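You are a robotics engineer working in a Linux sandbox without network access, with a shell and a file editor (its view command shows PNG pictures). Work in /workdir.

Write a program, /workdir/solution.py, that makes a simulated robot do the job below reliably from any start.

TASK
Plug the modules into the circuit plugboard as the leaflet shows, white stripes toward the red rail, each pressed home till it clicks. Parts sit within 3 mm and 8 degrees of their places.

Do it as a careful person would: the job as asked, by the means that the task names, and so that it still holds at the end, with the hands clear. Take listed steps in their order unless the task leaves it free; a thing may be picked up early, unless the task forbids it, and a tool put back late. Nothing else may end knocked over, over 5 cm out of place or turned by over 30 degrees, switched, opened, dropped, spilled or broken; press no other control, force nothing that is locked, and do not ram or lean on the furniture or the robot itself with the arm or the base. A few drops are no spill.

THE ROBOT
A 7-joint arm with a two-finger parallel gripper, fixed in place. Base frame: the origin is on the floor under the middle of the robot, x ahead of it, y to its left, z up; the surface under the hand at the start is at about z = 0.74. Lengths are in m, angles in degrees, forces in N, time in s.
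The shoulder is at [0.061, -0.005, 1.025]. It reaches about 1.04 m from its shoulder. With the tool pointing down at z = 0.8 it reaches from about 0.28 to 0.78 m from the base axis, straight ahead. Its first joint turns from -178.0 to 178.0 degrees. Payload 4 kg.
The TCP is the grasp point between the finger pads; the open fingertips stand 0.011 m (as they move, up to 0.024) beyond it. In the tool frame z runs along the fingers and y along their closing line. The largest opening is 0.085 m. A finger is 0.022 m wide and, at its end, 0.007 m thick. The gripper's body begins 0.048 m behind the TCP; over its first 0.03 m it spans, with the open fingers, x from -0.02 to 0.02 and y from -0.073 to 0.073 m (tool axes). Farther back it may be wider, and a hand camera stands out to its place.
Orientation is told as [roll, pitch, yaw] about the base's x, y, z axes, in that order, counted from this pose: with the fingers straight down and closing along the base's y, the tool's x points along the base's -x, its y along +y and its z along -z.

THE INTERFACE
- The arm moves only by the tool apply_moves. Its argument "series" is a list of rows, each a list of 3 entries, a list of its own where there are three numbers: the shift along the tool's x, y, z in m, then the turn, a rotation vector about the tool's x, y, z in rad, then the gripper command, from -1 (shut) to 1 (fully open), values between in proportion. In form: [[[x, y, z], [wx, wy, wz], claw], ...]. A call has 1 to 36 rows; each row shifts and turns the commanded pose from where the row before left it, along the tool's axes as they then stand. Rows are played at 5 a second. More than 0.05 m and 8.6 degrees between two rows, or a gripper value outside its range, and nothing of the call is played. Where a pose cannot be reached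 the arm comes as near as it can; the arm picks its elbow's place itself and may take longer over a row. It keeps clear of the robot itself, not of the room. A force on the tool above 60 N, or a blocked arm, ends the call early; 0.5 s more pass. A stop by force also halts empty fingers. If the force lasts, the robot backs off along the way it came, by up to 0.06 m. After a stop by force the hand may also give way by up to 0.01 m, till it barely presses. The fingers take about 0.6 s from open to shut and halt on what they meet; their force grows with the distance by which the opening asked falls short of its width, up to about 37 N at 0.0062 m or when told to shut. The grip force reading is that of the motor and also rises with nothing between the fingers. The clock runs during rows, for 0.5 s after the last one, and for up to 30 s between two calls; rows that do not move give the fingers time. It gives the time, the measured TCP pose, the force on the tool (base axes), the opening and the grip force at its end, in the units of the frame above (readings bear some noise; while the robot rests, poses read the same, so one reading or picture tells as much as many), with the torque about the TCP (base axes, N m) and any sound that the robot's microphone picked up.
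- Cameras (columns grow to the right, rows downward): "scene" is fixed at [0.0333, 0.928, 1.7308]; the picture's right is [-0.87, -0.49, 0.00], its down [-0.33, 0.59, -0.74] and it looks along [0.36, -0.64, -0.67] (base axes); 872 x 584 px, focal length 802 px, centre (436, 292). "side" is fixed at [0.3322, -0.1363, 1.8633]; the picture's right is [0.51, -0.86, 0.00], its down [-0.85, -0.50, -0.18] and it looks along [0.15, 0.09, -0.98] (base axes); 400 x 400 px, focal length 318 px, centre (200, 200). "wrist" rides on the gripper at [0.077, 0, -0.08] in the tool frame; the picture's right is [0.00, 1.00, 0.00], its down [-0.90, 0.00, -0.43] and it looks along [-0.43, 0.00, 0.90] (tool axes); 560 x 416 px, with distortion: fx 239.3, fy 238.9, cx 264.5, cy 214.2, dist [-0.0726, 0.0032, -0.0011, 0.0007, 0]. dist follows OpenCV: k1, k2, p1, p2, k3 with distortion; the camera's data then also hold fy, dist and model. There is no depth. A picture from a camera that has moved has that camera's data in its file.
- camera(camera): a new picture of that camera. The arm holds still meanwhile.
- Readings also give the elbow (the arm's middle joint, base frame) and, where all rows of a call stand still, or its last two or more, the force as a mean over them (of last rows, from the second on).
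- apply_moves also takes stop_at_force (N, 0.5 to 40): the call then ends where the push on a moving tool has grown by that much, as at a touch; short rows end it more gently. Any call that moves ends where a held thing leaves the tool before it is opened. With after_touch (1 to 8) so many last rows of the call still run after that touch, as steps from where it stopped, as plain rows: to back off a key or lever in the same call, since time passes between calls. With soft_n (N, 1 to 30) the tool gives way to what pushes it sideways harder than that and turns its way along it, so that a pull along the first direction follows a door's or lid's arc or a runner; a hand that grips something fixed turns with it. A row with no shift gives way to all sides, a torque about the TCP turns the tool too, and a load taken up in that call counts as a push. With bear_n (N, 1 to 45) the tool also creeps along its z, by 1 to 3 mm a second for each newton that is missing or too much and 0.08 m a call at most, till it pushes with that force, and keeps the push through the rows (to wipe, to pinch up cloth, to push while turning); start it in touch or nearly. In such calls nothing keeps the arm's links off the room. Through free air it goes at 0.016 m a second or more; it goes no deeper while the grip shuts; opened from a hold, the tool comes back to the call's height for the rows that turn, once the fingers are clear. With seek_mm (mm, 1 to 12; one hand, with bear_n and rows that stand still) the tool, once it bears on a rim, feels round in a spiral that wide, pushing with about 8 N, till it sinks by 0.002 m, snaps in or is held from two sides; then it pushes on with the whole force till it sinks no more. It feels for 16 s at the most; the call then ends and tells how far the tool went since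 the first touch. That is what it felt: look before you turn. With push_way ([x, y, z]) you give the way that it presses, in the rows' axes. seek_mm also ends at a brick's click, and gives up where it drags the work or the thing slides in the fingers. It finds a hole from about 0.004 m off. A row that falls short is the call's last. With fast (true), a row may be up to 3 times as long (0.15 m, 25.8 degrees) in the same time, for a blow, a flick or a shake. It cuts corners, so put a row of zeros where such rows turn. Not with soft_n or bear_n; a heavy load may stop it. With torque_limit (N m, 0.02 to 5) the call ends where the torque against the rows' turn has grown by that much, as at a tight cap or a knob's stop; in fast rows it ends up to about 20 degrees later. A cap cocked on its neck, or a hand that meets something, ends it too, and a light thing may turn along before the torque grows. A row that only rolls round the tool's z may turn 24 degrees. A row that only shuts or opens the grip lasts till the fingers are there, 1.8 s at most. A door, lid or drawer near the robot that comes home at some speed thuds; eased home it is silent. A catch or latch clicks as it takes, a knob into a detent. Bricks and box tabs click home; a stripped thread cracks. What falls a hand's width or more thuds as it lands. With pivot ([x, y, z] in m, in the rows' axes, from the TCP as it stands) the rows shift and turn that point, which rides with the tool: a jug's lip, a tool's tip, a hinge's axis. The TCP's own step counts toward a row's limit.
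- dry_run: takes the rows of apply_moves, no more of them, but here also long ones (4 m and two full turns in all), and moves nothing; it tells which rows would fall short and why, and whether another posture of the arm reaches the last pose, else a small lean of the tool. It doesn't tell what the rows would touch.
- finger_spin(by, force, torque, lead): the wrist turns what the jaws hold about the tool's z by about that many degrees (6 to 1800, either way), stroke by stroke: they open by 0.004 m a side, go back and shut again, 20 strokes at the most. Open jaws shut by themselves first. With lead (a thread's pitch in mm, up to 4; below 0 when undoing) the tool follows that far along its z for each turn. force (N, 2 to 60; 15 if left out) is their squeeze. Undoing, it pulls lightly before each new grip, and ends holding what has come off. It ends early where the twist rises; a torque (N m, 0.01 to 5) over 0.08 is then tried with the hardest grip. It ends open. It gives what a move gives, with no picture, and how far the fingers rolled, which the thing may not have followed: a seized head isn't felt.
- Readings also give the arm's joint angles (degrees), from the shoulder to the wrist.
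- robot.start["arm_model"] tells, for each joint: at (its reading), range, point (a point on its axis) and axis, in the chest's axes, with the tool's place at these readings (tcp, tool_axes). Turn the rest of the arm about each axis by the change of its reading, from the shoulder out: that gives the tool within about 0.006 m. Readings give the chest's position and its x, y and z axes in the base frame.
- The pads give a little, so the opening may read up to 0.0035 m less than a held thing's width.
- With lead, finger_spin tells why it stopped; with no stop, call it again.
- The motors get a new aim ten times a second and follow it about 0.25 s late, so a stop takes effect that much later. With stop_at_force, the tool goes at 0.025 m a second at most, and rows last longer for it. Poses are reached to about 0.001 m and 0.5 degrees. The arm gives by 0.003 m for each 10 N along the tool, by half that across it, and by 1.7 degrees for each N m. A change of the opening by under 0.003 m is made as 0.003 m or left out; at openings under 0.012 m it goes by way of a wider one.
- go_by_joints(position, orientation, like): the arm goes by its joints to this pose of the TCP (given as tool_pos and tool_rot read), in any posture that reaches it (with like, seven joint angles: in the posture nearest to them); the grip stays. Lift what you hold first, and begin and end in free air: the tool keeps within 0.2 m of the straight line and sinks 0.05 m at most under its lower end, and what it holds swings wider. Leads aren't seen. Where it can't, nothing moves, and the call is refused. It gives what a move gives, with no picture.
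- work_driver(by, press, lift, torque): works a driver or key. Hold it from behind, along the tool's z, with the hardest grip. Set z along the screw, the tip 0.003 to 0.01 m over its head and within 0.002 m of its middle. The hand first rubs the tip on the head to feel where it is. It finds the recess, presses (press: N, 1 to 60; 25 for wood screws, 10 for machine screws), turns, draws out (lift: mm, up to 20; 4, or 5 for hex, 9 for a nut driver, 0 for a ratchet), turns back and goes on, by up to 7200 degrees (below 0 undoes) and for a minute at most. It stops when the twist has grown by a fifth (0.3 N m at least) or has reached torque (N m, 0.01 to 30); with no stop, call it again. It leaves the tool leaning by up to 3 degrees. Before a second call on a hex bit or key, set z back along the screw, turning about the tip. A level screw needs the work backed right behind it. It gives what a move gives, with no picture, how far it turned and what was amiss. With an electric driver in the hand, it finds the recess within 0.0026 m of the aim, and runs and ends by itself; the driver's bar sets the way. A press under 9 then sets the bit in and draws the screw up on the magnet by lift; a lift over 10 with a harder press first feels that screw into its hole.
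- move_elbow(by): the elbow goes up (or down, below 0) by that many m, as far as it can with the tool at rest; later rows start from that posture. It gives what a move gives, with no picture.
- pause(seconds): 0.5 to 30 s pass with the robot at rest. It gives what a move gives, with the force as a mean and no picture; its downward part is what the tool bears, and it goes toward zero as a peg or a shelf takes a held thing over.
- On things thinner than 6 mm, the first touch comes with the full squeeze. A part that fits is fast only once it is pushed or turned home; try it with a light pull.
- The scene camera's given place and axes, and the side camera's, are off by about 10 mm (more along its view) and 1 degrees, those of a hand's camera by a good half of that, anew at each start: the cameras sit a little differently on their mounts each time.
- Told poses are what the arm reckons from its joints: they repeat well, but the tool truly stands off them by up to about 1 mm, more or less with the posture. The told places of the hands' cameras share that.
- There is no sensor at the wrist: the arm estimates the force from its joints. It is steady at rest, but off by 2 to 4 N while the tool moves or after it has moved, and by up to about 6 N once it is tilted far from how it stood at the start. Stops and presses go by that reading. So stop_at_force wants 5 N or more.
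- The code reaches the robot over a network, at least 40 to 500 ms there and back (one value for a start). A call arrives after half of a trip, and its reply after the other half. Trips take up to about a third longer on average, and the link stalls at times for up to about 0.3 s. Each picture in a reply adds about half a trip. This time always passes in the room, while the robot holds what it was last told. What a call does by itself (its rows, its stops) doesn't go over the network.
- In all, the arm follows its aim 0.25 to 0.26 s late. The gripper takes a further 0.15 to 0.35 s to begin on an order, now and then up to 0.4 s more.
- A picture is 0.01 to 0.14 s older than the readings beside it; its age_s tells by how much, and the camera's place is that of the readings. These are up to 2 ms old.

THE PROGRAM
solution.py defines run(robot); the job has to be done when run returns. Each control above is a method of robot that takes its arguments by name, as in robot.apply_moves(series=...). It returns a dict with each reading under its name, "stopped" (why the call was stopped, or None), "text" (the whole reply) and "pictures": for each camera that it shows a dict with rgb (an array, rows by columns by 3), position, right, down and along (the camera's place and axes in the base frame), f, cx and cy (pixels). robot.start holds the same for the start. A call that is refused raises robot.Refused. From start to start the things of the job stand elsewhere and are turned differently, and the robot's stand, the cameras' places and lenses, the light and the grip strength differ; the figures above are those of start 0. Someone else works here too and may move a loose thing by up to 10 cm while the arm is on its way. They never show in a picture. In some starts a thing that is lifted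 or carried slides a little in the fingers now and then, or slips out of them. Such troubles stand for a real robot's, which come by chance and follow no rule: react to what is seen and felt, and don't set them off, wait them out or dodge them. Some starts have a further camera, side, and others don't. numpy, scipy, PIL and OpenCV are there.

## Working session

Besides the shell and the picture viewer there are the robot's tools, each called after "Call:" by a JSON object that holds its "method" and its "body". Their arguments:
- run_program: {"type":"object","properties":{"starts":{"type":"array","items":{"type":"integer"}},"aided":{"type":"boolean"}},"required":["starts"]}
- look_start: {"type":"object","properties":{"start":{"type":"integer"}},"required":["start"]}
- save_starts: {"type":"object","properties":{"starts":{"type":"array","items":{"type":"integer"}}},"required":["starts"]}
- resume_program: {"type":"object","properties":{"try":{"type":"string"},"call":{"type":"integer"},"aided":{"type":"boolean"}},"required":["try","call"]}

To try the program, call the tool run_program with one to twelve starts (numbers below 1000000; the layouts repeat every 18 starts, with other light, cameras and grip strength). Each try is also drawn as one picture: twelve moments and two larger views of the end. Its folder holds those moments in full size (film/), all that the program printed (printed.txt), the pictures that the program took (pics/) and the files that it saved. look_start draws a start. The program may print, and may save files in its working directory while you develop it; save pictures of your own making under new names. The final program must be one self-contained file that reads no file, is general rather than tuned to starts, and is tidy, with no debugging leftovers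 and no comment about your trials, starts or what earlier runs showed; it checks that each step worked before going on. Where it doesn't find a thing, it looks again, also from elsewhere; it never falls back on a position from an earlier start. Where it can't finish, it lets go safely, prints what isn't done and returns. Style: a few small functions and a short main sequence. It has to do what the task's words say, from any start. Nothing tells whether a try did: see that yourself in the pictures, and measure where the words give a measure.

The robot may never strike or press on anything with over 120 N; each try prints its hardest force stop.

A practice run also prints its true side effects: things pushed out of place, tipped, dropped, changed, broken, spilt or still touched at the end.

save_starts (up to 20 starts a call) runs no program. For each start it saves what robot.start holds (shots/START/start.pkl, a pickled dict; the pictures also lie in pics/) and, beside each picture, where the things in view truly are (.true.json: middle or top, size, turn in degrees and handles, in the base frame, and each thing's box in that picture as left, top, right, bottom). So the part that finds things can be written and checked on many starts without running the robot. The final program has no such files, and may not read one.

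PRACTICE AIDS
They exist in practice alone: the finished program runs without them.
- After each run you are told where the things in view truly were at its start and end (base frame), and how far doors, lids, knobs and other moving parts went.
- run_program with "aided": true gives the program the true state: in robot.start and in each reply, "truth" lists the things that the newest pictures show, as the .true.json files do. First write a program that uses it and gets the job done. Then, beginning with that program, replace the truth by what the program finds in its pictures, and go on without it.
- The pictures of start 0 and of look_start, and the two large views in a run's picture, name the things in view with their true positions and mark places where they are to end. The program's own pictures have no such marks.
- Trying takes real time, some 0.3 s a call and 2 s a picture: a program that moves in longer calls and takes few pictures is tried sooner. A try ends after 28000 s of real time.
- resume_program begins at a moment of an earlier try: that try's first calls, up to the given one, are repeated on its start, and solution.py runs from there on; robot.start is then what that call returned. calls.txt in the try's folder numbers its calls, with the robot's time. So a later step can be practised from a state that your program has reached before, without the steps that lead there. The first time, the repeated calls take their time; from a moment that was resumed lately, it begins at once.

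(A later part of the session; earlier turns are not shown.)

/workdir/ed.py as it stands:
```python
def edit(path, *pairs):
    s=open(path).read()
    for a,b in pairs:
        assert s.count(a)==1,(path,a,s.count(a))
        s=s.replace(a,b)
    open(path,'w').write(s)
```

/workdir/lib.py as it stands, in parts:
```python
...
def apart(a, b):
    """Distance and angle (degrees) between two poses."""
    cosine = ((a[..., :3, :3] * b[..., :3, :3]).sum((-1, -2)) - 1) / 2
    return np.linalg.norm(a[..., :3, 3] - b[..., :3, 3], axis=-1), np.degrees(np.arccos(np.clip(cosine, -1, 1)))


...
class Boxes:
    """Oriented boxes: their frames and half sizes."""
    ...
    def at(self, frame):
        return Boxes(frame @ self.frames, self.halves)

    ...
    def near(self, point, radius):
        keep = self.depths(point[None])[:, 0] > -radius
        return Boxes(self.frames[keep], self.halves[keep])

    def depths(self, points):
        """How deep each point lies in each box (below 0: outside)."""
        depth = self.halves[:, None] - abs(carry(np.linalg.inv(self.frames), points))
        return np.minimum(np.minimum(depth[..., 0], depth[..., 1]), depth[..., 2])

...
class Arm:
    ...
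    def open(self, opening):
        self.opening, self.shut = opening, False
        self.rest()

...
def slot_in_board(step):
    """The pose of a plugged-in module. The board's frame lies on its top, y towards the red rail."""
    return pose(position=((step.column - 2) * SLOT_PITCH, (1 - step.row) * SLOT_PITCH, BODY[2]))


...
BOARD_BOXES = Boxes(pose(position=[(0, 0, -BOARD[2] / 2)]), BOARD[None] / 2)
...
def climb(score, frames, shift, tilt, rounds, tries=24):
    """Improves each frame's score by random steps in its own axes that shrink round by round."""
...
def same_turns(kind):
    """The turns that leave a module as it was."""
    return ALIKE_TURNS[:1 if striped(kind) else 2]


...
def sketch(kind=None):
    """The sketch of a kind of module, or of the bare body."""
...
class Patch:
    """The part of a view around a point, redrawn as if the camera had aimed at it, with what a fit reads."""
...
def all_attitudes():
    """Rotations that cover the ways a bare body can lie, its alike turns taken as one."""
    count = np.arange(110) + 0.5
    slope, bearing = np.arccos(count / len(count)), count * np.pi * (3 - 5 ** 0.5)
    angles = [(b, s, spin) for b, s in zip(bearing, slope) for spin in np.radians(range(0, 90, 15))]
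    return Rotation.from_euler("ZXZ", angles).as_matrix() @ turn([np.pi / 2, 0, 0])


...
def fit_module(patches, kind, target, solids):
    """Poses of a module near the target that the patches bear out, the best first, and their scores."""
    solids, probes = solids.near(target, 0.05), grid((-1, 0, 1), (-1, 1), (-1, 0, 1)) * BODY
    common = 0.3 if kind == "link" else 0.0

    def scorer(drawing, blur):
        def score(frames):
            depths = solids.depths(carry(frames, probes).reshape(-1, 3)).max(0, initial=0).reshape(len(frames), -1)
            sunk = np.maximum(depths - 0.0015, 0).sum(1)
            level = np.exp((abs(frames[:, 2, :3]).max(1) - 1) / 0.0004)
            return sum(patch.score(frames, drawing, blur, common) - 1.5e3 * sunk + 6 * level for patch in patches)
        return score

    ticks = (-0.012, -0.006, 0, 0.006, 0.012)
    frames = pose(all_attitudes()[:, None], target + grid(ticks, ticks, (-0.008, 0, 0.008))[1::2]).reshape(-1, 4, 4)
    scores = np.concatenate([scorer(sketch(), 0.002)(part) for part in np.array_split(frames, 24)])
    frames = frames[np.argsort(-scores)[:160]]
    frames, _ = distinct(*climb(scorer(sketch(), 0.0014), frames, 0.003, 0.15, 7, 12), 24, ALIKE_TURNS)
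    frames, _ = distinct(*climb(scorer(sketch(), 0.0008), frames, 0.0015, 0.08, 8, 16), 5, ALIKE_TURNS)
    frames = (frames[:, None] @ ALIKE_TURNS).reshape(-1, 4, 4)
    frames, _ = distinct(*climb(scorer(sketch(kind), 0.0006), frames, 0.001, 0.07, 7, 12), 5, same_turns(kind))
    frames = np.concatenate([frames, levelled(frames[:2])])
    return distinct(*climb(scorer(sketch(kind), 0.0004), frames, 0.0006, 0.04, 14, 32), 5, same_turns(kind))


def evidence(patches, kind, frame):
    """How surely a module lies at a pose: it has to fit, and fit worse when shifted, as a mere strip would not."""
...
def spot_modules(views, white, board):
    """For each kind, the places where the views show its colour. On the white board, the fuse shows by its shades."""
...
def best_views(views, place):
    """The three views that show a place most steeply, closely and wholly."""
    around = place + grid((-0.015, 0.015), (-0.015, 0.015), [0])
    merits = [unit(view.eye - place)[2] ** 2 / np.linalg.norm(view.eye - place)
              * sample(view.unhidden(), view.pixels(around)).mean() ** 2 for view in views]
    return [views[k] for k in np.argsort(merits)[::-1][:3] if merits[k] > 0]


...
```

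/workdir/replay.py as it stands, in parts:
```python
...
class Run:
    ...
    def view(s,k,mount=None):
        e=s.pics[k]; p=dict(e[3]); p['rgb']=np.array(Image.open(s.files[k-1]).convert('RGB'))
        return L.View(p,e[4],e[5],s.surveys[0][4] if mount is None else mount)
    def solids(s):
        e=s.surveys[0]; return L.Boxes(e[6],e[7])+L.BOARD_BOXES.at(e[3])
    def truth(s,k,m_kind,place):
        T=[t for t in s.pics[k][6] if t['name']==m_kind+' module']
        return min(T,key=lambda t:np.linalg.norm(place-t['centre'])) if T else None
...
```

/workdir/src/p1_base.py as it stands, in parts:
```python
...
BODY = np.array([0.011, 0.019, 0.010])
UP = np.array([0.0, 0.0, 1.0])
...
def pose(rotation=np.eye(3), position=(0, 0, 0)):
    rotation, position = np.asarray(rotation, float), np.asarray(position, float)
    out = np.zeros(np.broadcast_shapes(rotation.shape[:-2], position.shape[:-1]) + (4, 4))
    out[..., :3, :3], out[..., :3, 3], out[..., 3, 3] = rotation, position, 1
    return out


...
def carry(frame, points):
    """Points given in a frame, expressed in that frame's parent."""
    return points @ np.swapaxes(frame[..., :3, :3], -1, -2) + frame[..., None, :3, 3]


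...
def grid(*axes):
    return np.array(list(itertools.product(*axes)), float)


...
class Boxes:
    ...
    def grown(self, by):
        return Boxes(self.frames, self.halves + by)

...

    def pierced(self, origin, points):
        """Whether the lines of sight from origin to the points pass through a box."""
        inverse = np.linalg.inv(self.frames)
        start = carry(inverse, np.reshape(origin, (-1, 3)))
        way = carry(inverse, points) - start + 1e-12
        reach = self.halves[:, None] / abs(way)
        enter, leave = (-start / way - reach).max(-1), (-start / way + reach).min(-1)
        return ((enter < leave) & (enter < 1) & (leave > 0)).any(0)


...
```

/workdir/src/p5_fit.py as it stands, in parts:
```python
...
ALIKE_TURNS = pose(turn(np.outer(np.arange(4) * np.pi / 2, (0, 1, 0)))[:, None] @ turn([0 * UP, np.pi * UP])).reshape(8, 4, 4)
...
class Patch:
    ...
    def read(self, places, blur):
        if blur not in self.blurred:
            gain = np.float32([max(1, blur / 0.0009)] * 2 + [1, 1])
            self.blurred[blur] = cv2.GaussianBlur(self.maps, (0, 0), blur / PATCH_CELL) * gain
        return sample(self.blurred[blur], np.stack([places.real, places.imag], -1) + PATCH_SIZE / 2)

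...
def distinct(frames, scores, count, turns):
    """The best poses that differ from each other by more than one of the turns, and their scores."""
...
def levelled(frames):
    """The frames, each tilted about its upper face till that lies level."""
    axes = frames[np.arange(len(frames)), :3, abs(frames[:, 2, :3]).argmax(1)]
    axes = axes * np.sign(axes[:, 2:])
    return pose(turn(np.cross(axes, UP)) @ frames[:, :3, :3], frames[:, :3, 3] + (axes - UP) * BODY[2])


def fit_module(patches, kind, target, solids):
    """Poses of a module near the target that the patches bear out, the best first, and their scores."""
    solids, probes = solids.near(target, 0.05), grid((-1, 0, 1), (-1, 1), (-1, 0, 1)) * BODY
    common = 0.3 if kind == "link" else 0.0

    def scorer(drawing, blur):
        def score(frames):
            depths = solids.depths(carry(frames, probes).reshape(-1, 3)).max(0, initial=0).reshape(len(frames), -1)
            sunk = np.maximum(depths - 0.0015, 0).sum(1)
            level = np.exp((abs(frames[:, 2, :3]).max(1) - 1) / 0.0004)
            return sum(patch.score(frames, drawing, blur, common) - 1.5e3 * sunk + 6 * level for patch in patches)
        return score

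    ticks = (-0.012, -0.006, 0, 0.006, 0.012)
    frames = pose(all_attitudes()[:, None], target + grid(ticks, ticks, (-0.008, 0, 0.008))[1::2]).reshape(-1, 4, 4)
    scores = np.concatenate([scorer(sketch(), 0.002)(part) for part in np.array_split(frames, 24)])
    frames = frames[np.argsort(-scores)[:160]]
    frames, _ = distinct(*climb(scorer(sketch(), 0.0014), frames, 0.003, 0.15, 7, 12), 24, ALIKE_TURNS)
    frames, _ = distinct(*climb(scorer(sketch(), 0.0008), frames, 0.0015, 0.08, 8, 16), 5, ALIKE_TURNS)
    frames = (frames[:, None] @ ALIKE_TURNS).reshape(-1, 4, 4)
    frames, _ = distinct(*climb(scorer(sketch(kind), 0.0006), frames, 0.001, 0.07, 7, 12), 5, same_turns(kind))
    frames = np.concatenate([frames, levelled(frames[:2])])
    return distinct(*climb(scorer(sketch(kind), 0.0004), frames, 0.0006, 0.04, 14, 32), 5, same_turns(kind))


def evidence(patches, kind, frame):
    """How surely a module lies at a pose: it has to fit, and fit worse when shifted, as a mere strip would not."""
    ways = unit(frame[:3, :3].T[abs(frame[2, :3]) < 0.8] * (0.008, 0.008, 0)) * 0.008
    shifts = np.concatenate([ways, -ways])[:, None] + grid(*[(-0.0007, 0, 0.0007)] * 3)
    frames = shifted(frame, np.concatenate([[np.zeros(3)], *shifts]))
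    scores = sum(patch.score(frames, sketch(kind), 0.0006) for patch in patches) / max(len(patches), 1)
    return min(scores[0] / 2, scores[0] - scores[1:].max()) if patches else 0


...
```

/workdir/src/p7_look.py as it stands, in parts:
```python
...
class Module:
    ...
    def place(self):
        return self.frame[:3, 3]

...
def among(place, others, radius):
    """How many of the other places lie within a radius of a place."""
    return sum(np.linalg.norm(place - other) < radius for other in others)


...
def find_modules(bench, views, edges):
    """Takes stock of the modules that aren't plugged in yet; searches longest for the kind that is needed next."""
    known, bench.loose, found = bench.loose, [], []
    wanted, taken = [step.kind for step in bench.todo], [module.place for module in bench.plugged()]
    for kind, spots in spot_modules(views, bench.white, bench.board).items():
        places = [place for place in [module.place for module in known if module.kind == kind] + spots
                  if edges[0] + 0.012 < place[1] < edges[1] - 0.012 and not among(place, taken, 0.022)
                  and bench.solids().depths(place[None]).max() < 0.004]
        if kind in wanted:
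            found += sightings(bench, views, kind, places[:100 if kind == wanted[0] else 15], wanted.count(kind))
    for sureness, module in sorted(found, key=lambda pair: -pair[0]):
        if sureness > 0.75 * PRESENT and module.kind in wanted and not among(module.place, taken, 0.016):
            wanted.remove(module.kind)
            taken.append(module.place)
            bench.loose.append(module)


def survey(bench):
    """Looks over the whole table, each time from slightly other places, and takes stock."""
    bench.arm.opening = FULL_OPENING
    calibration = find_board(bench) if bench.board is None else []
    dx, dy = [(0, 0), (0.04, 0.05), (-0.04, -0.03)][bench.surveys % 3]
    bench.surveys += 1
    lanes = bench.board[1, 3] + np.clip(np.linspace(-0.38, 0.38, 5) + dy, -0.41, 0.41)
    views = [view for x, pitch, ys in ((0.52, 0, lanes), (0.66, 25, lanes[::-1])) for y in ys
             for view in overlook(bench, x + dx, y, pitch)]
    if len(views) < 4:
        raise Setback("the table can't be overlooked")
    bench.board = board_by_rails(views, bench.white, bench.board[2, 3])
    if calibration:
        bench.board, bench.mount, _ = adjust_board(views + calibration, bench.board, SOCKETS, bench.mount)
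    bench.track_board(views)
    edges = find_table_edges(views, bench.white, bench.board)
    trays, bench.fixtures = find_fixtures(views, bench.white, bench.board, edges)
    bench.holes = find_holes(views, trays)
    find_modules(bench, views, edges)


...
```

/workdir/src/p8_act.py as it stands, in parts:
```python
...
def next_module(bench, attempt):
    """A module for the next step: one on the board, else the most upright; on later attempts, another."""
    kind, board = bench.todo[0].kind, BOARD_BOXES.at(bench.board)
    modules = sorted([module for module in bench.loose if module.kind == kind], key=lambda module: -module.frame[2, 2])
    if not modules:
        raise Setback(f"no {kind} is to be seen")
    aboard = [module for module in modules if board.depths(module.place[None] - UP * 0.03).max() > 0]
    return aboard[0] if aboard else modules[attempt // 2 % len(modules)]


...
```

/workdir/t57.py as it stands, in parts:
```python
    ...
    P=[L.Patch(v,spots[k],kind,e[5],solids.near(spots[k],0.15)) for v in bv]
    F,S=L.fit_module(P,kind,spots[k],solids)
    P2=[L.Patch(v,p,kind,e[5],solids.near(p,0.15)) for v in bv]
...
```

View /workdir/v/a.png

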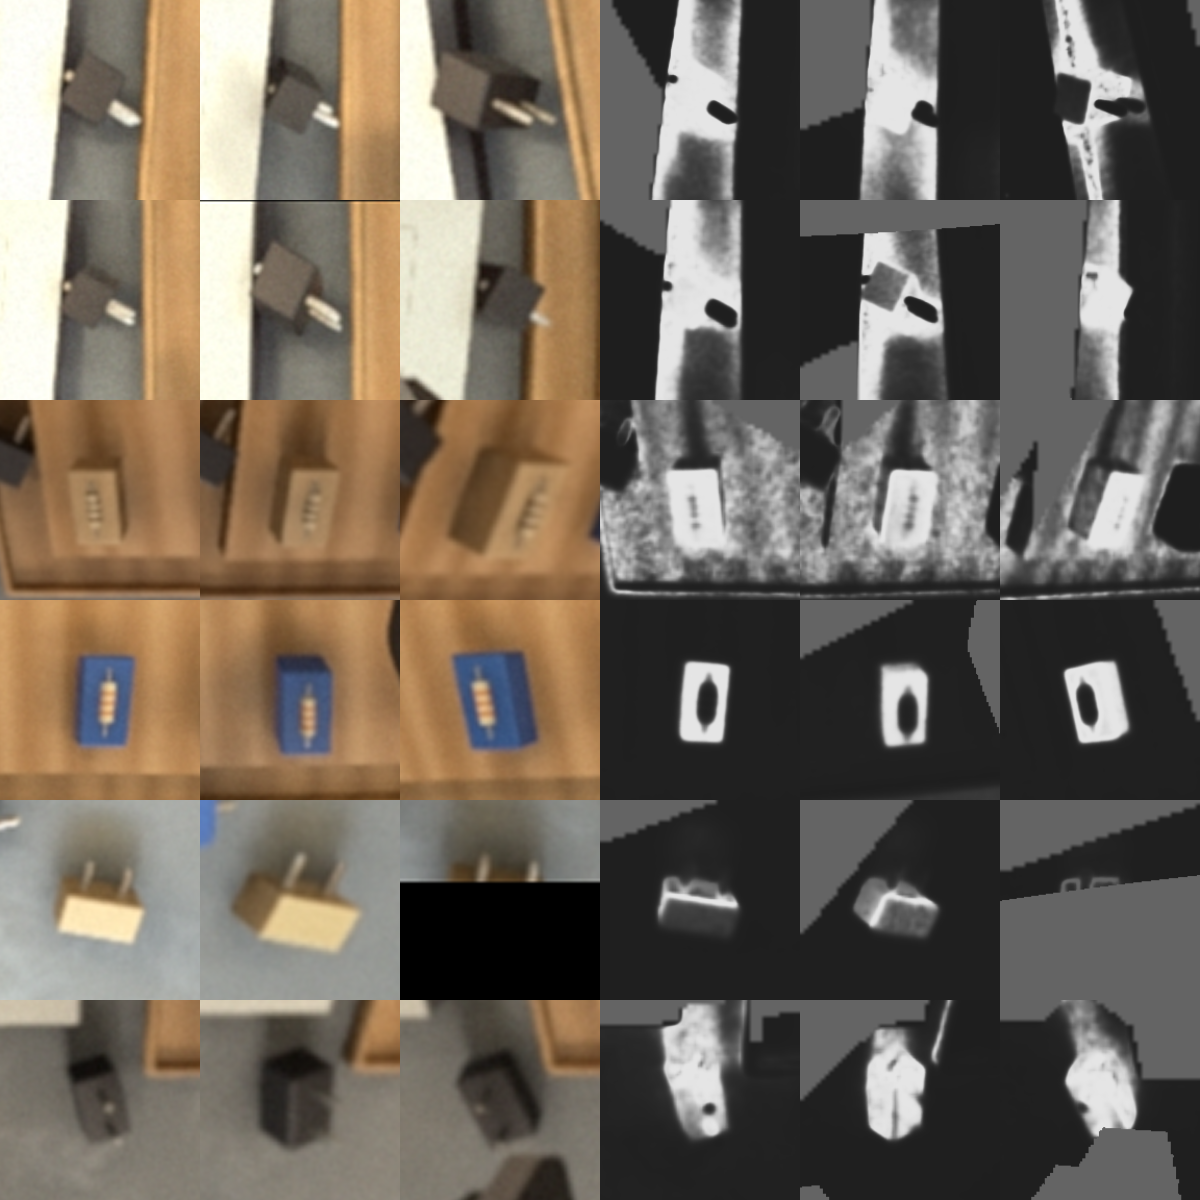

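```bash
cd /workdir && cat > t58.py <<'E'
from replay import *
import multiprocessing as mp
# collect survey cases of the hard kinds: (run, survey, kind, true centre, nearest spot, rank)
def job(name):
    cv2.setNumThreads(1)
    try: R=Run(name)
    except Exception: return []
    if len(R.files)<len(R.pics) or not R.pics: return []
    out=[]
    for si,e in enumerate(R.surveys):
        if e[2]<10 or (name=='021_start56' and si>4) or (name=='013_start2' and si>1): continue
        T={}
        for k in range(e[2]-9,e[2]+1):
            for t in R.pics[k][6]:
                if t['name'].endswith('module'): T[(t['name'],tuple(np.round(t['centre'],2)))]=t
        S=np.array([(e[3]@L.slot_in_board(s))[:3,3] for s in L.CIRCUIT])
        T=[t for t in T.values() if np.linalg.norm(S-t['centre'],axis=1).min()>0.009]
        if not T: continue
        views=[R.view(k,e[4]) for k in range(e[2]-9,e[2]+1)]
        spots=L.spot_modules(views,e[5],e[3])
        for t in T:
            kind=t['name'][:-7]; sp=spots[kind]
            d=[np.linalg.norm((s-t['centre'])[:2]) for s in sp]; k=int(np.argmin(d))
            out.append((name,si,kind,np.array(t['centre']),t.get('tilt'),sp[k],k))
    return out
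if __name__=='__main__':
    names=[d.split('/')[1] for d in sorted(glob.glob('runs/01[358]*')+glob.glob('runs/021*'))]
    with mp.Pool(2) as p: rows=sum(p.map(job,names),[])
    pickle.dump(rows,open('cache/t58.pkl','wb')); print(len(rows))
    for kind in L.COLOURS:
        r=[x for x in rows if x[2]==kind]; print(kind,len(r),np.percentile([x[6] for x in r],[50,90,98,100]),np.percentile([np.linalg.norm((x[3]-x[5])[:2]) for x in r],[50,98,100]).round(3))
E
time OMP_NUM_THREADS=1 python3 t58.py
```

```text
849
link 172 [  1.   23.5 104.9 169. ] [0.006 0.024 0.032]
fuse 42 [0.   0.   1.54 4.  ] [0.007 0.008 0.009]
beige resistor 128 [  1.    13.6  128.62 226.  ] [0.007 0.011 0.016]
blue resistor 129 [0.   2.   3.44 6.  ] [0.007 0.01  0.011]
diode 143 [ 0.  1.  2. 11.] [0.008 0.01  0.011]
red lamp 43 [0. 0. 0. 0.] [0.005 0.009 0.01 ]
yellow lamp 46 [0.  1.  2.1 3. ] [0.009 0.01  0.01 ]
green lamp 62 [0. 0. 0. 1.] [0.005 0.01  0.01 ]
orange lamp 84 [  0.    20.4   54.02 146.  ] [0.007 0.01  0.012]
real	0m31.185s
user	0m53.652s
sys	0m0.877s
```

```bash
cd /workdir && cat > t59.py <<'E'
from replay import *
import multiprocessing as mp, inspect, time, sys, functools
src=inspect.getsource(L.fit_module)
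def variant(*pairs):
    s=src
    for a,b in pairs:
        assert a in s,a
        s=s.replace(a,b)
    ns=dict(vars(L)); exec(s,ns); return ns['fit_module']
TOP="    frames = frames[np.argsort(-scores)[:160]]\n"
V={'old':L.fit_module,
 'div':variant((TOP,"    best = scores.reshape(len(all_attitudes()), -1).argmax(1) + np.arange(len(all_attitudes())) * (len(scores) // len(all_attitudes()))\n    frames = frames[best[np.argsort(-scores[best])[:160]]]\n")),
 'perplace':variant((TOP,"    S = scores.reshape(len(all_attitudes()), -1); F = frames.reshape(len(all_attitudes()), -1, 4, 4)\n    frames = F[np.argsort(-S, 0)[:5], np.arange(S.shape[1])].reshape(-1, 4, 4)\n")),
 'more':variant((":160]",":400]"),("7, 12), 24,","7, 12), 48,"),("8, 16), 5,","8, 16), 8,")),
 'common':variant(("common = 0.3 if","common = 0.5 if")),
}
@functools.lru_cache(2)
def load(name,si):
    R=Run(name); e=R.surveys[si]
    return e,[R.view(k,e[4]) for k in range(e[2]-9,e[2]+1)]
def job(r):
    cv2.setNumThreads(1)
    name,si,kind,c,tilt,spot,rank=r
    e,views=load(name,si); solids=L.Boxes(e[6],e[7])+L.BOARD_BOXES.at(e[3])
    if solids.depths(spot[None]).max()>0.004: spot=spot+L.UP*0.018
    P=[L.Patch(v,spot,kind,e[5],solids.near(spot,0.15)) for v in L.best_views(views,spot)]
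    out=[]
    for f in V.values():
        t=time.process_time(); F,S=f(P,kind,spot,solids)
        out.append((np.linalg.norm(F[0][:3,3]-c)*1e3,L.evidence(P,kind,F[0]),S[0],time.process_time()-t))
    return out
if __name__=='__main__':
    rows=[r for r in pickle.load(open('cache/t58.pkl','rb')) if r[2]=='link' and (r[4] or 0)>10]
    with mp.Pool(2) as p: A=np.array(p.map(job,rows,8))
    np.set_printoptions(suppress=True,precision=0,linewidth=200)
    ok=(A[...,0]<11)&(A[...,1]>27)
    print(len(rows),dict(zip(V,ok.sum(0))),A[...,3].mean(0).round(2).tolist())
    for r,a,o in zip(rows,A,ok):
        if not o.all(): print(r[0],r[1],r[3],r[4],r[6],round(np.linalg.norm((r[3]-r[5])[:2])*1e3),a[:,0],a[:,1])
E
time OMP_NUM_THREADS=1 python3 t59.py
```

```text
107 {'old': np.int64(81), 'div': np.int64(82), 'perplace': np.int64(86), 'more': np.int64(83), 'common': np.int64(87)} [0.81, 0.8, 0.83, 1.32, 0.8]
015_start20 0 [ 1. -0.  1.] 90 1 5 [15. 19. 19. 15.  5.] [ 7.  5.  4.  8. 43.]
015_start26 1 [ 1. -0.  1.] 62 0 2 [11. 11.  6.  6. 11.] [61. 62. 67. 67. 62.]
015_start26 4 [ 1. -0.  1.] 62 0 7 [11. 11. 11. 11. 11.] [64. 63. 63. 64. 62.]
015_start27 1 [ 1. -0.  1.] 142 143 8 [6. 6. 6. 6. 6.] [18. 58. 58. 58. 58.]
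015_start32 1 [0. 0. 1.] 90 56 26 [35. 14. 15. 16. 60.] [12. 11.  7.  5. 10.]
015_start32 2 [0. 0. 1.] 90 19 13 [10. 11. 14. 14. 14.] [13. 12. 15. 16. 14.]
015_start32 2 [0. 0. 1.] 15 87 12 [26. 26. 26. 26. 26.] [19. 19. 19. 18. 19.]
015_start32 3 [0. 0. 1.] 90 60 25 [55. 59. 55. 60. 55.] [ 3. 16.  3. 12.  9.]
015_start32 3 [0. 0. 1.] 15 2 9 [24. 24. 24. 24. 24.] [16. 16. 16. 15. 16.]
015_start32 4 [0. 0. 1.] 90 28 25 [58. 57. 58. 58. 57.] [11. 15.  9. 10. 15.]
015_start32 4 [0. 0. 1.] 15 107 8 [28. 29. 28. 28. 26.] [ 9. 19.  7.  3. 15.]
015_start32 5 [0. 0. 1.] 26 0 15 [27. 27. 27. 27. 27.] [22. 22. 22. 22. 22.]
015_start32 5 [0. 0. 1.] 90 169 18 [10.  9.  9.  9. 15.] [15. 13. 14. 15. 22.]
015_start32 5 [0. 0. 1.] 90 18 9 [34. 34. 31. 33. 32.] [21. 21. 18. 23. 20.]
015_start32 6 [0. 0. 1.] 26 0 15 [28. 28. 27. 27. 28.] [13. 14. 13. 14. 13.]
015_start32 6 [0. 0. 1.] 90 0 32 [47. 47. 47. 47. 47.] [13. 14. 13. 14. 13.]
015_start32 6 [0. 0. 1.] 90 17 11 [36. 34. 34. 34. 36.] [26. 14. 14. 13. 25.]
015_start32 7 [0. 0. 1.] 26 82 9 [32. 31.  1. 31.  3.] [23. 23. 12. 24.  8.]
015_start32 7 [0. 0. 1.] 90 82 24 [51. 50. 21. 50. 20.] [23. 23. 12. 24.  8.]
015_start32 7 [0. 0. 1.] 90 0 4 [34. 34. 34. 34. 35.] [23. 23. 23. 24. 20.]
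018_start26 1 [ 1. -0.  1.] 62 0 7 [12. 12.  7. 12. 11.] [60. 61. 62. 61. 61.]
018_start36 1 [ 1. -0.  1.] 90 0 11 [ 6. 13.  6. 13. 13.] [41. 35. 41. 36. 33.]
021_start54 1 [ 1. -0.  1.] 90 0 11 [15. 14. 15. 15. 15.] [49. 49. 49. 50. 48.]
021_start56 0 [ 1. -0.  1.] 90 1 8 [14. 13. 14. 14.  6.] [ 2.  3.  2.  2. 36.]
021_start56 1 [ 1. -0.  1.] 90 0 6 [12. 11.  5. 11.  5.] [ 3.  5. 48.  4. 48.]
021_start56 2 [ 1. -0.  1.] 90 1 7 [19. 20. 19. 20.  6.] [13. -7. 13. -7. 38.]
021_start56 3 [ 1. -0.  1.] 90 1 3 [14.  6.  6.  6.  6.] [ 3. 35. 35. 35. 35.]
real	4m24.337s
user	8m12.959s
sys	0m9.125s
```

```bash
cd /workdir && cat > t60.py <<'E'
from t59 import *
PP=(TOP,"    S = scores.reshape(len(all_attitudes()), -1); F = frames.reshape(len(all_attitudes()), -1, 4, 4)\n    frames = F[np.argsort(-S, 0)[:5], np.arange(S.shape[1])].reshape(-1, 4, 4)\n")
C5=("common = 0.3 if","common = 0.5 if")
V.clear(); V.update({'old':L.fit_module,'c5':variant(C5),'c5pp':variant(C5,PP),'c5coarse':variant(("blur, common)","blur, common if drawing is not sketch() else 0.5)"))})
def job2(r):
    cv2.setNumThreads(1)
    name,i=r; R=Run(name); e=R.ev[i]
    prev=max(x[2] for x in R.ev[:i] if x[0] in('survey','measure','hand') ) 
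    s=[x for x in R.surveys if x[1]<=e[1]][-1]
    views=[R.view(k,e[7]) for k in (e[2]-1,e[2])]
    t=R.truth(e[2],'link',e[4][:3,3]); solids=L.Boxes(s[6],s[7])+L.BOARD_BOXES.at(e[6])
    spot=e[4][:3,3]+np.random.default_rng(i).normal(size=3)*0.004
    P=[L.Patch(v,spot,'link',e[8],solids.near(spot,0.15)) for v in views]
    out=[]
    for f in V.values():
        F,S=f(P,'link',spot,solids); c=F[0][:3,3]+F[0][:3,2]*(0.003-0.014)/2
        rivals = L.apart(F[:, None], F[0] @ L.same_turns('link'))[1].min(1) > 25
        out.append((np.linalg.norm(c-t['centre'])*1e3,L.evidence(P,'link',F[0]),S[0]-S[rivals].max(initial=0)))
    return out
if __name__=='__main__':
    np.set_printoptions(suppress=True,precision=1,linewidth=200)
    rows=[]
    for d in sorted(glob.glob('runs/018*')+glob.glob('runs/021*')):
        R=Run(d[5:])
        for i,e in enumerate(R.ev):
            if e[0]=='measure' and e[3]=='link' and R.truth(e[2],'link',e[4][:3,3]) and (e[4][2,2]<0.99 or i%3==0): rows.append((d[5:],i))
    with mp.Pool(2) as p: A=np.array(p.map(job2,rows,4))
    print(len(rows),list(V),(A[...,0]<2.5).sum(0),np.median(A[...,0],0),(A[...,2]>30).sum(0))
    for r,a in zip(rows,A):
        if a[:,0].max()>2.5: print(r,a[:,0],a[:,1],a[:,2])
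    rows=[r for r in pickle.load(open('cache/t58.pkl','rb')) if r[2]=='link' and (r[4] or 0)>10 and r[0]!='015_start32']
    with mp.Pool(2) as p: A=np.array(p.map(job,rows,8))
    ok=(A[...,0]<12.5)&(A[...,1]>27); print(len(rows),ok.sum(0))
    for r,a,o in zip(rows,A,ok):
        if not o.all(): print(r[0],r[1],r[4],r[6],a[:,0],a[:,1])
E
time OMP_NUM_THREADS=1 python3 t60.py
```

```text
127 ['old', 'c5', 'c5pp', 'c5coarse'] [127 126 126 126] [1.  0.9 1.  0.9] [122 119 119 121]
('018_start42', 136) [ 2.  10.3  9.1  9.1] [44.2 37.5 35.9 35.4] [14.2  0.   1.8  0.1]
91 [84 89 89 89]
015_start20 0 90 1 [14.6  5.5  5.6  5.5] [ 6.5 43.3 43.2 43.3]
015_start27 1 142 143 [5.8 5.9 5.7 5.9] [18.3 57.9 57.8 57.9]
018_start36 1 90 0 [ 5.9 12.6  3.2 12.6] [40.7 33.1 44.  33.8]
021_start39 0 167 0 [ 6.7  6.7 13.6  6.7] [63.9 64.3 18.2 64.3]
021_start54 1 90 0 [14.5 14.8 14.9 14.6] [48.5 48.1 50.5 48.8]
021_start56 0 90 1 [13.8  6.4  6.4  6.4] [ 1.8 36.2 36.1 36.2]
021_start56 1 90 0 [11.9  5.3  5.3  5.3] [ 2.5 47.7 47.9 47.7]
021_start56 2 90 1 [18.8  5.6  5.5  5.6] [13.3 37.7 37.7 37.7]
021_start56 3 90 1 [14.4  5.8  5.9  5.8] [ 2.9 34.9 34.7 34.9]
real	5m43.762s
user	10m44.103s
sys	0m18.745s
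```

```bash
cd /workdir && python3 - <<'E'
from ed import edit
s=open('src/p5_fit.py').read()
old=s[s.index('def fit_module'):s.index('def evidence')]
new='''def pose_scorer(patches, solids, drawing, blur, common):
    """Scores poses by the patches; it favours those that lie level, and shuns those that sink into a solid."""
    probes = grid((-1, 0, 1), (-1, 1), (-1, 0, 1)) * BODY

    def score(frames):
        depths = solids.depths(carry(frames, probes).reshape(-1, 3)).max(0, initial=0).reshape(len(frames), -1)
        sunk = np.maximum(depths - 0.0015, 0).sum(1)
        level = np.exp((abs(frames[:, 2, :3]).max(1) - 1) / 0.0004)
        return sum(patch.score(frames, drawing, blur, common) - 1.5e3 * sunk + 6 * level for patch in patches)
    return score


def fit_body(patches, target, solids, common):
    """A few poses near the target at which the patches show a bare body."""
    coarse, middling, fine = [pose_scorer(patches, solids, sketch(), blur, common) for blur in (0.002, 0.0014, 0.0008)]
    ticks = (-0.012, -0.006, 0, 0.006, 0.012)
    frames = pose(all_attitudes()[:, None], target + grid(ticks, ticks, (-0.008, 0, 0.008))[1::2]).reshape(-1, 4, 4)
    scores = np.concatenate([coarse(part) for part in np.array_split(frames, 24)])
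    frames, _ = distinct(*climb(middling, frames[np.argsort(-scores)[:160]], 0.003, 0.15, 7, 12), 24, ALIKE_TURNS)
    return distinct(*climb(fine, frames, 0.0015, 0.08, 8, 16), 5, ALIKE_TURNS)[0]


def fit_module(patches, kind, target, solids):
    """Poses of a module near the target that the patches bear out, the best first, and their scores.

    Shadows share a link's colour, so a link is sought with less weight on colour.
    """
    solids, commons = solids.near(target, 0.05), (0.3, 0.5) if kind == "link" else (0.0,)
    fine, finest = [pose_scorer(patches, solids, sketch(kind), blur, commons[0]) for blur in (0.0006, 0.0004)]
    frames = np.concatenate([fit_body(patches, target, solids, common) for common in commons])
    frames = (frames[:, None] @ ALIKE_TURNS).reshape(-1, 4, 4)
    frames, _ = distinct(*climb(fine, frames, 0.001, 0.07, 7, 12), 5, same_turns(kind))
    frames = np.concatenate([frames, levelled(frames[:2])])
    return distinct(*climb(finest, frames, 0.0006, 0.04, 14, 32), 5, same_turns(kind))


'''
edit('src/p5_fit.py',(old,new))
edit('src/p7_look.py',
("    dx, dy = [(0, 0), (0.04, 0.05), (-0.04, -0.03)][bench.surveys % 3]\n","    dx, dy = 0.04 * np.sin(2.4 * bench.surveys), 0.05 * np.sin(1.5 * bench.surveys)\n"),
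('''    known, bench.loose, found = bench.loose, [], []
''','''    known, bench.loose, found, solids = bench.loose, [], [], bench.solids()
'''),
('''        places = [place for place in [module.place for module in known if module.kind == kind] + spots
                  if edges[0] + 0.012 < place[1] < edges[1] - 0.012 and not among(place, taken, 0.022)
                  and bench.solids().depths(place[None]).max() < 0.004]
''','''        spots = [spot + UP * (0.018 if solids.contain(spot) else 0) for spot in spots]
        places = [place for place in [module.place for module in known if module.kind == kind] + spots
                  if edges[0] + 0.012 < place[1] < edges[1] - 0.012
                  and not among(place, taken, 0.022) and not solids.contain(place)]
'''))
edit('src/p1_base.py',
('''    def pierced(self''','''    def contain(self, point):
        """Whether a point lies well inside a box."""
        return self.depths(point[None]).max() > 0.004

    def pierced(self'''))
edit('src/p8_act.py',("if board.depths(module.place[None] - UP * 0.03).max() > 0]","if board.grown(0.004).contain(module.place - UP * 0.03)]"))
E
python3 build.py; cat t35.py | head -40
```

```text
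from dev import *
import lib,sys
from multiprocessing import Pool
cv2.setNumThreads(1)
def job(i):
    D=data(i);ob=fixtures(i,D);b=Bench.__new__(Bench)
    b.board,b.white,b.loose,b.plugged,b.vacant=D['board'],D['white'],[],0,[];b.fixtures=Boxes(ob.frames[:-1],ob.halves[:-1])
    log=[];sg=lib.sightings
    def spy(*a):
        for s,m in sg(*a): log.append((s,m));yield s,m
    lib.sightings=spy;t0=time.process_time();find_modules(b,D['survey'],D['edges']);lib.sightings=sg
    err=lambda m:min(np.linalg.norm(as_truth(m.frame,m.kind)[0]-t['centre']) for t in D['mods'].values() if kind_of(t)==m.kind)*1000
    S={id(m):s for s,m in log}
    fa=max([(round(s),m.kind) for s,m in log if err(m)>25],default=0)
    return f"{i} {time.process_time()-t0:.0f}s fits {len(log)} n {len(b.loose)} weakest {min((round(S[id(m)]),m.kind) for m in b.loose)} best false {fa} off {[(m.kind,round(err(m)),round(S[id(m)])) for m in b.loose if err(m)>4]}"
with Pool(2) as p:
    for s in p.imap(job,[int(a) for a in sys.argv[1:]] or range(18),1): print(s,flush=True)
```

```bash
cd /workdir && ls && wc -l src/* && cat build.py && cat devlog.py
```

```text
build.py
cache
cal0.py
collect1.py
collect2.py
dev.py
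devlog.py
ed.py
geo.py
kin0.py
lib.py
lib_old.py
mem.log
mkresume.py
mont.py
mv.py
mv2.py
pics
replay.py
runs
shots
solution.py
solution_dev_bak.py
src
src_bak1
src_bak2
src_bak3
src_bak4
start0
summ.py
t0.txt
t1.py
t10.py
t11.py
t12.py
t13.py
t14.py
t15.py
t16.py
t17.py
t18.py
t19.py
t2.py
t20.py
t21.py
t22.py
t23.py
t24.py
t25.py
t26.py
t27.py
t28.py
t29.py
t3.py
t30.py
t31.out
t31.py
t32.py
t33.py
t34.py
t35.py
t36.py
t37.py
t38.py
t39.py
t4.py
t40.py
t41.py
t42.py
t43.py
t44.py
t45.py
t46.py
t47.py
t48.py
t49.py
t5.py
t50.py
t51.py
t52.py
t53.py
t54.py
t55.py
t56.py
t57.py
t58.py
t59.py
t6.py
t60.py
t7.py
t8.py
t9.py
v
  161 src/p1_base.py
  199 src/p2_arm.py
  167 src/p3_cam.py
  208 src/p4_scene.py
  263 src/p5_fit.py
  163 src/p6_plan.py
  215 src/p7_look.py
  249 src/p8_act.py
 1625 total
import glob,sys
s=''.join(open(f).read() for f in sorted(glob.glob('/workdir/src/p*.py')))
open('/workdir/lib.py','w').write(s)
if len(sys.argv)>1:
    extra=''.join(open(f).read() for f in sys.argv[1:] if f!='final')
    open('/workdir/solution.py','w').write(s.rstrip('\n')+'\n'+extra)


# ======== development harness
import pickle, time, traceback
np.set_printoptions(suppress=True, precision=4, linewidth=200)
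_LOG = open('log.txt', 'w'); _EV = []; _S = dict(n=0, pics=0, truth=[], t=0)
def _log(*a): print(*a, file=_LOG, flush=True)
_call = Arm.call
def _logged_call(self, control, **kw):
    _S['n'] += 1
    if _S['t'] - _S.setdefault('t0', self.state['time_s']) > 2600: raise RuntimeError('ABORT: too long')
    try: r = _call(self, control, **kw)
    except Exception as e:
        _log('   !!', _S['n'], control, repr(e)[:300]); raise
    if control == 'camera':
        _S['pics'] += 1; _S['truth'] = r.get('truth', [])
        p = {k: v for k, v in r['pictures']['wrist'].items() if k != 'rgb'}
        _EV.append(('pic', _S['n'], _S['pics'], p, self.tool, self.state['finger_gap'], _S['truth']))
    elif control == 'dry_run':
        if 'would fall short' in r: _log('   ', _S['n'], 'dry', str(r['would fall short'])[:100])
    else:
        _S['t'] = r['time_s']
        o = {k: v for k, v in kw.items() if k not in ('series', 'push_way')}
        if o or r['stopped'] or r.get('heard') or self.shut or len(kw.get('series', '')) < 3:
            _log('   ', _S['n'], f"t{r['time_s']:.0f}", len(kw.get('series', '')), o, np.round(r['tool_pos'], 4), 'F', r['ft_force'], 'gap', r['finger_gap'], r['grip_force'],
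                 (r['stopped'] or '')[:110], r.get('heard') or '', r.get('the tool went since the first touch', ''))
    return r
Arm.call = _logged_call
def _vs_truth(m):
    T = [t for t in _S['truth'] if t['name'] == m.kind + ' module']
    F = m.frame; top = 0.010 if m.kind.endswith('lamp') else 0.003 if m.kind == 'link' else 0.004
    c = F[:3, 3] + F[:3, 2] * (top - 0.014) / 2; tilt = np.degrees(np.arccos(np.clip(F[2, 2], -1, 1))); yaw = np.degrees(np.arctan2(F[1, 0], F[0, 0]))
    s = f'{F[:3, 3].round(4)} yaw {yaw:.0f} tilt {tilt:.0f}'
    if T:
        t = min(T, key=lambda t: np.linalg.norm(c - t['centre'])); k = 360 if striped(m.kind) else 180
        s += f" ERR {((c - t['centre']) * 1000).round(1)} {(yaw - t['yaw'] + k / 2) % k - k / 2:.0f} {tilt - t['tilt']:.0f}"
    return s
def _wrap(name, before=None, after=None):
    f = globals()[name]
    def g(*a, **k):
        n0, p0, t0 = _S['n'], _S['pics'], time.process_time()
        pre = before(*a, **k) if before else None
        if isinstance(pre, str): _log(f'{name} call {n0}', pre)
        try: r = f(*a, **k)
        except Setback as e:
            if not hasattr(e, 'told'): _log(f'  SETBACK in {name} call {_S["n"]} pic {_S["pics"]}: {e} {_EVS[-6:]}')
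            e.told = 1; pickle.dump(_EV, open('events.pkl', 'wb')); raise
        if after: _log(f'{name} calls {n0}-{_S["n"]} pics {p0 + 1}-{_S["pics"]} cpu {time.process_time() - t0:.1f}', after(r, pre, *a, **k))
        return r
    globals()[name] = g
def _lean(T): return f'L{np.degrees(np.arccos(min(1, -T[2, 2]))):.0f}'
def _note(tag, b, m, *more):
    _EV.append((tag, _S['n'], _S['pics'], m.kind, m.frame.copy(), None if m.hold is None else m.hold.poses.copy(), b.board.copy(), b.mount, b.white, *more))
_ev = evidence; _EVS = []
def evidence(p, k, f):
    e = _ev(p, k, f); _EVS.append(round(float(e))); return e
def _evs():
    s = str(_EVS[-6:]); _EVS.clear(); return s
def _after_survey(r, pre, b):
    _EVS.clear(); _EV.append(('survey', _S['n'], _S['pics'], b.board, b.mount, b.white, b.fixtures.frames, b.fixtures.halves, b.holes, [(m.kind, m.frame) for m in b.loose]))
    return f'board {b.board[:3, 3]} {np.degrees(np.arctan2(b.board[1, 0], b.board[0, 0])):.1f} mount {b.mount[:3, 3]} boxes {len(b.fixtures.frames)} holes {len(b.holes) // 2} modules {len(b.loose)}/{len(b.todo)}'
def _after_hand(r, pre, b, m):
    _note('hand', b, m, pre[0]); d = np.linalg.inv(pre[0]) @ np.eye(4); e = np.linalg.inv(m.hold.poses)
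    return f'slid {((e[:3, 3] - d[:3, 3]) * 1000).round(1)} {apart(d, e)[1]:.1f} board moved {((b.board[:3, 3] - pre[1][:3, 3]) * 1000).round(1)} {_vs_truth(m)}'
_wrap('survey', None, _after_survey)
_wrap('measure', None, lambda r, pre, b, m: (_note('measure', b, m), f'{m.kind} {_vs_truth(m)} ev {_evs()} off slot {((m.place - b.slot(b.todo[0])[:3, 3]) * 1000).round(1)}')[1])
_wrap('measure_in_hand', lambda b, m: (m.hold.poses.copy(), b.board.copy()), _after_hand)
_wrap('take', lambda b, m, g: (_note('take', b, m, g.poses), f'w{g.widths:.3f} flaw {g.flaws:.1f} {_lean(m.frame @ g.poses)} at {(m.frame @ g.poses)[:3, 3]}')[1], lambda *a: 'ev ' + _evs())
_wrap('put', lambda b, m, g: f'goal {g[:3, 3]} tilt {np.degrees(np.arccos(min(1, g[2, 2]))):.0f} {_lean(g @ m.hold.poses)} tool {(g @ m.hold.poses)[:3, 3]}')
_wrap('plug_in', lambda b, m: f'======== step {CIRCUIT.index(b.todo[0]) + 1} {m.kind} t={_S["t"]:.0f}')
_wrap('press_home', lambda b, m: 'PRESS')
_wrap('drag_out', lambda b, m, p: 'DRAG')
_wrap('free_hand', lambda b: 'FREE HAND')
_run = run
def run(robot):
    try: _run(robot)
    except Exception:
        _log(traceback.format_exc()); print(traceback.format_exc()[-400:])
    _log('end', _S['n'], 'calls', _S['pics'], 'pics', _S['t'], 's, cpu', round(time.process_time()))
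    pickle.dump(_EV, open('events.pkl', 'wb'))
```

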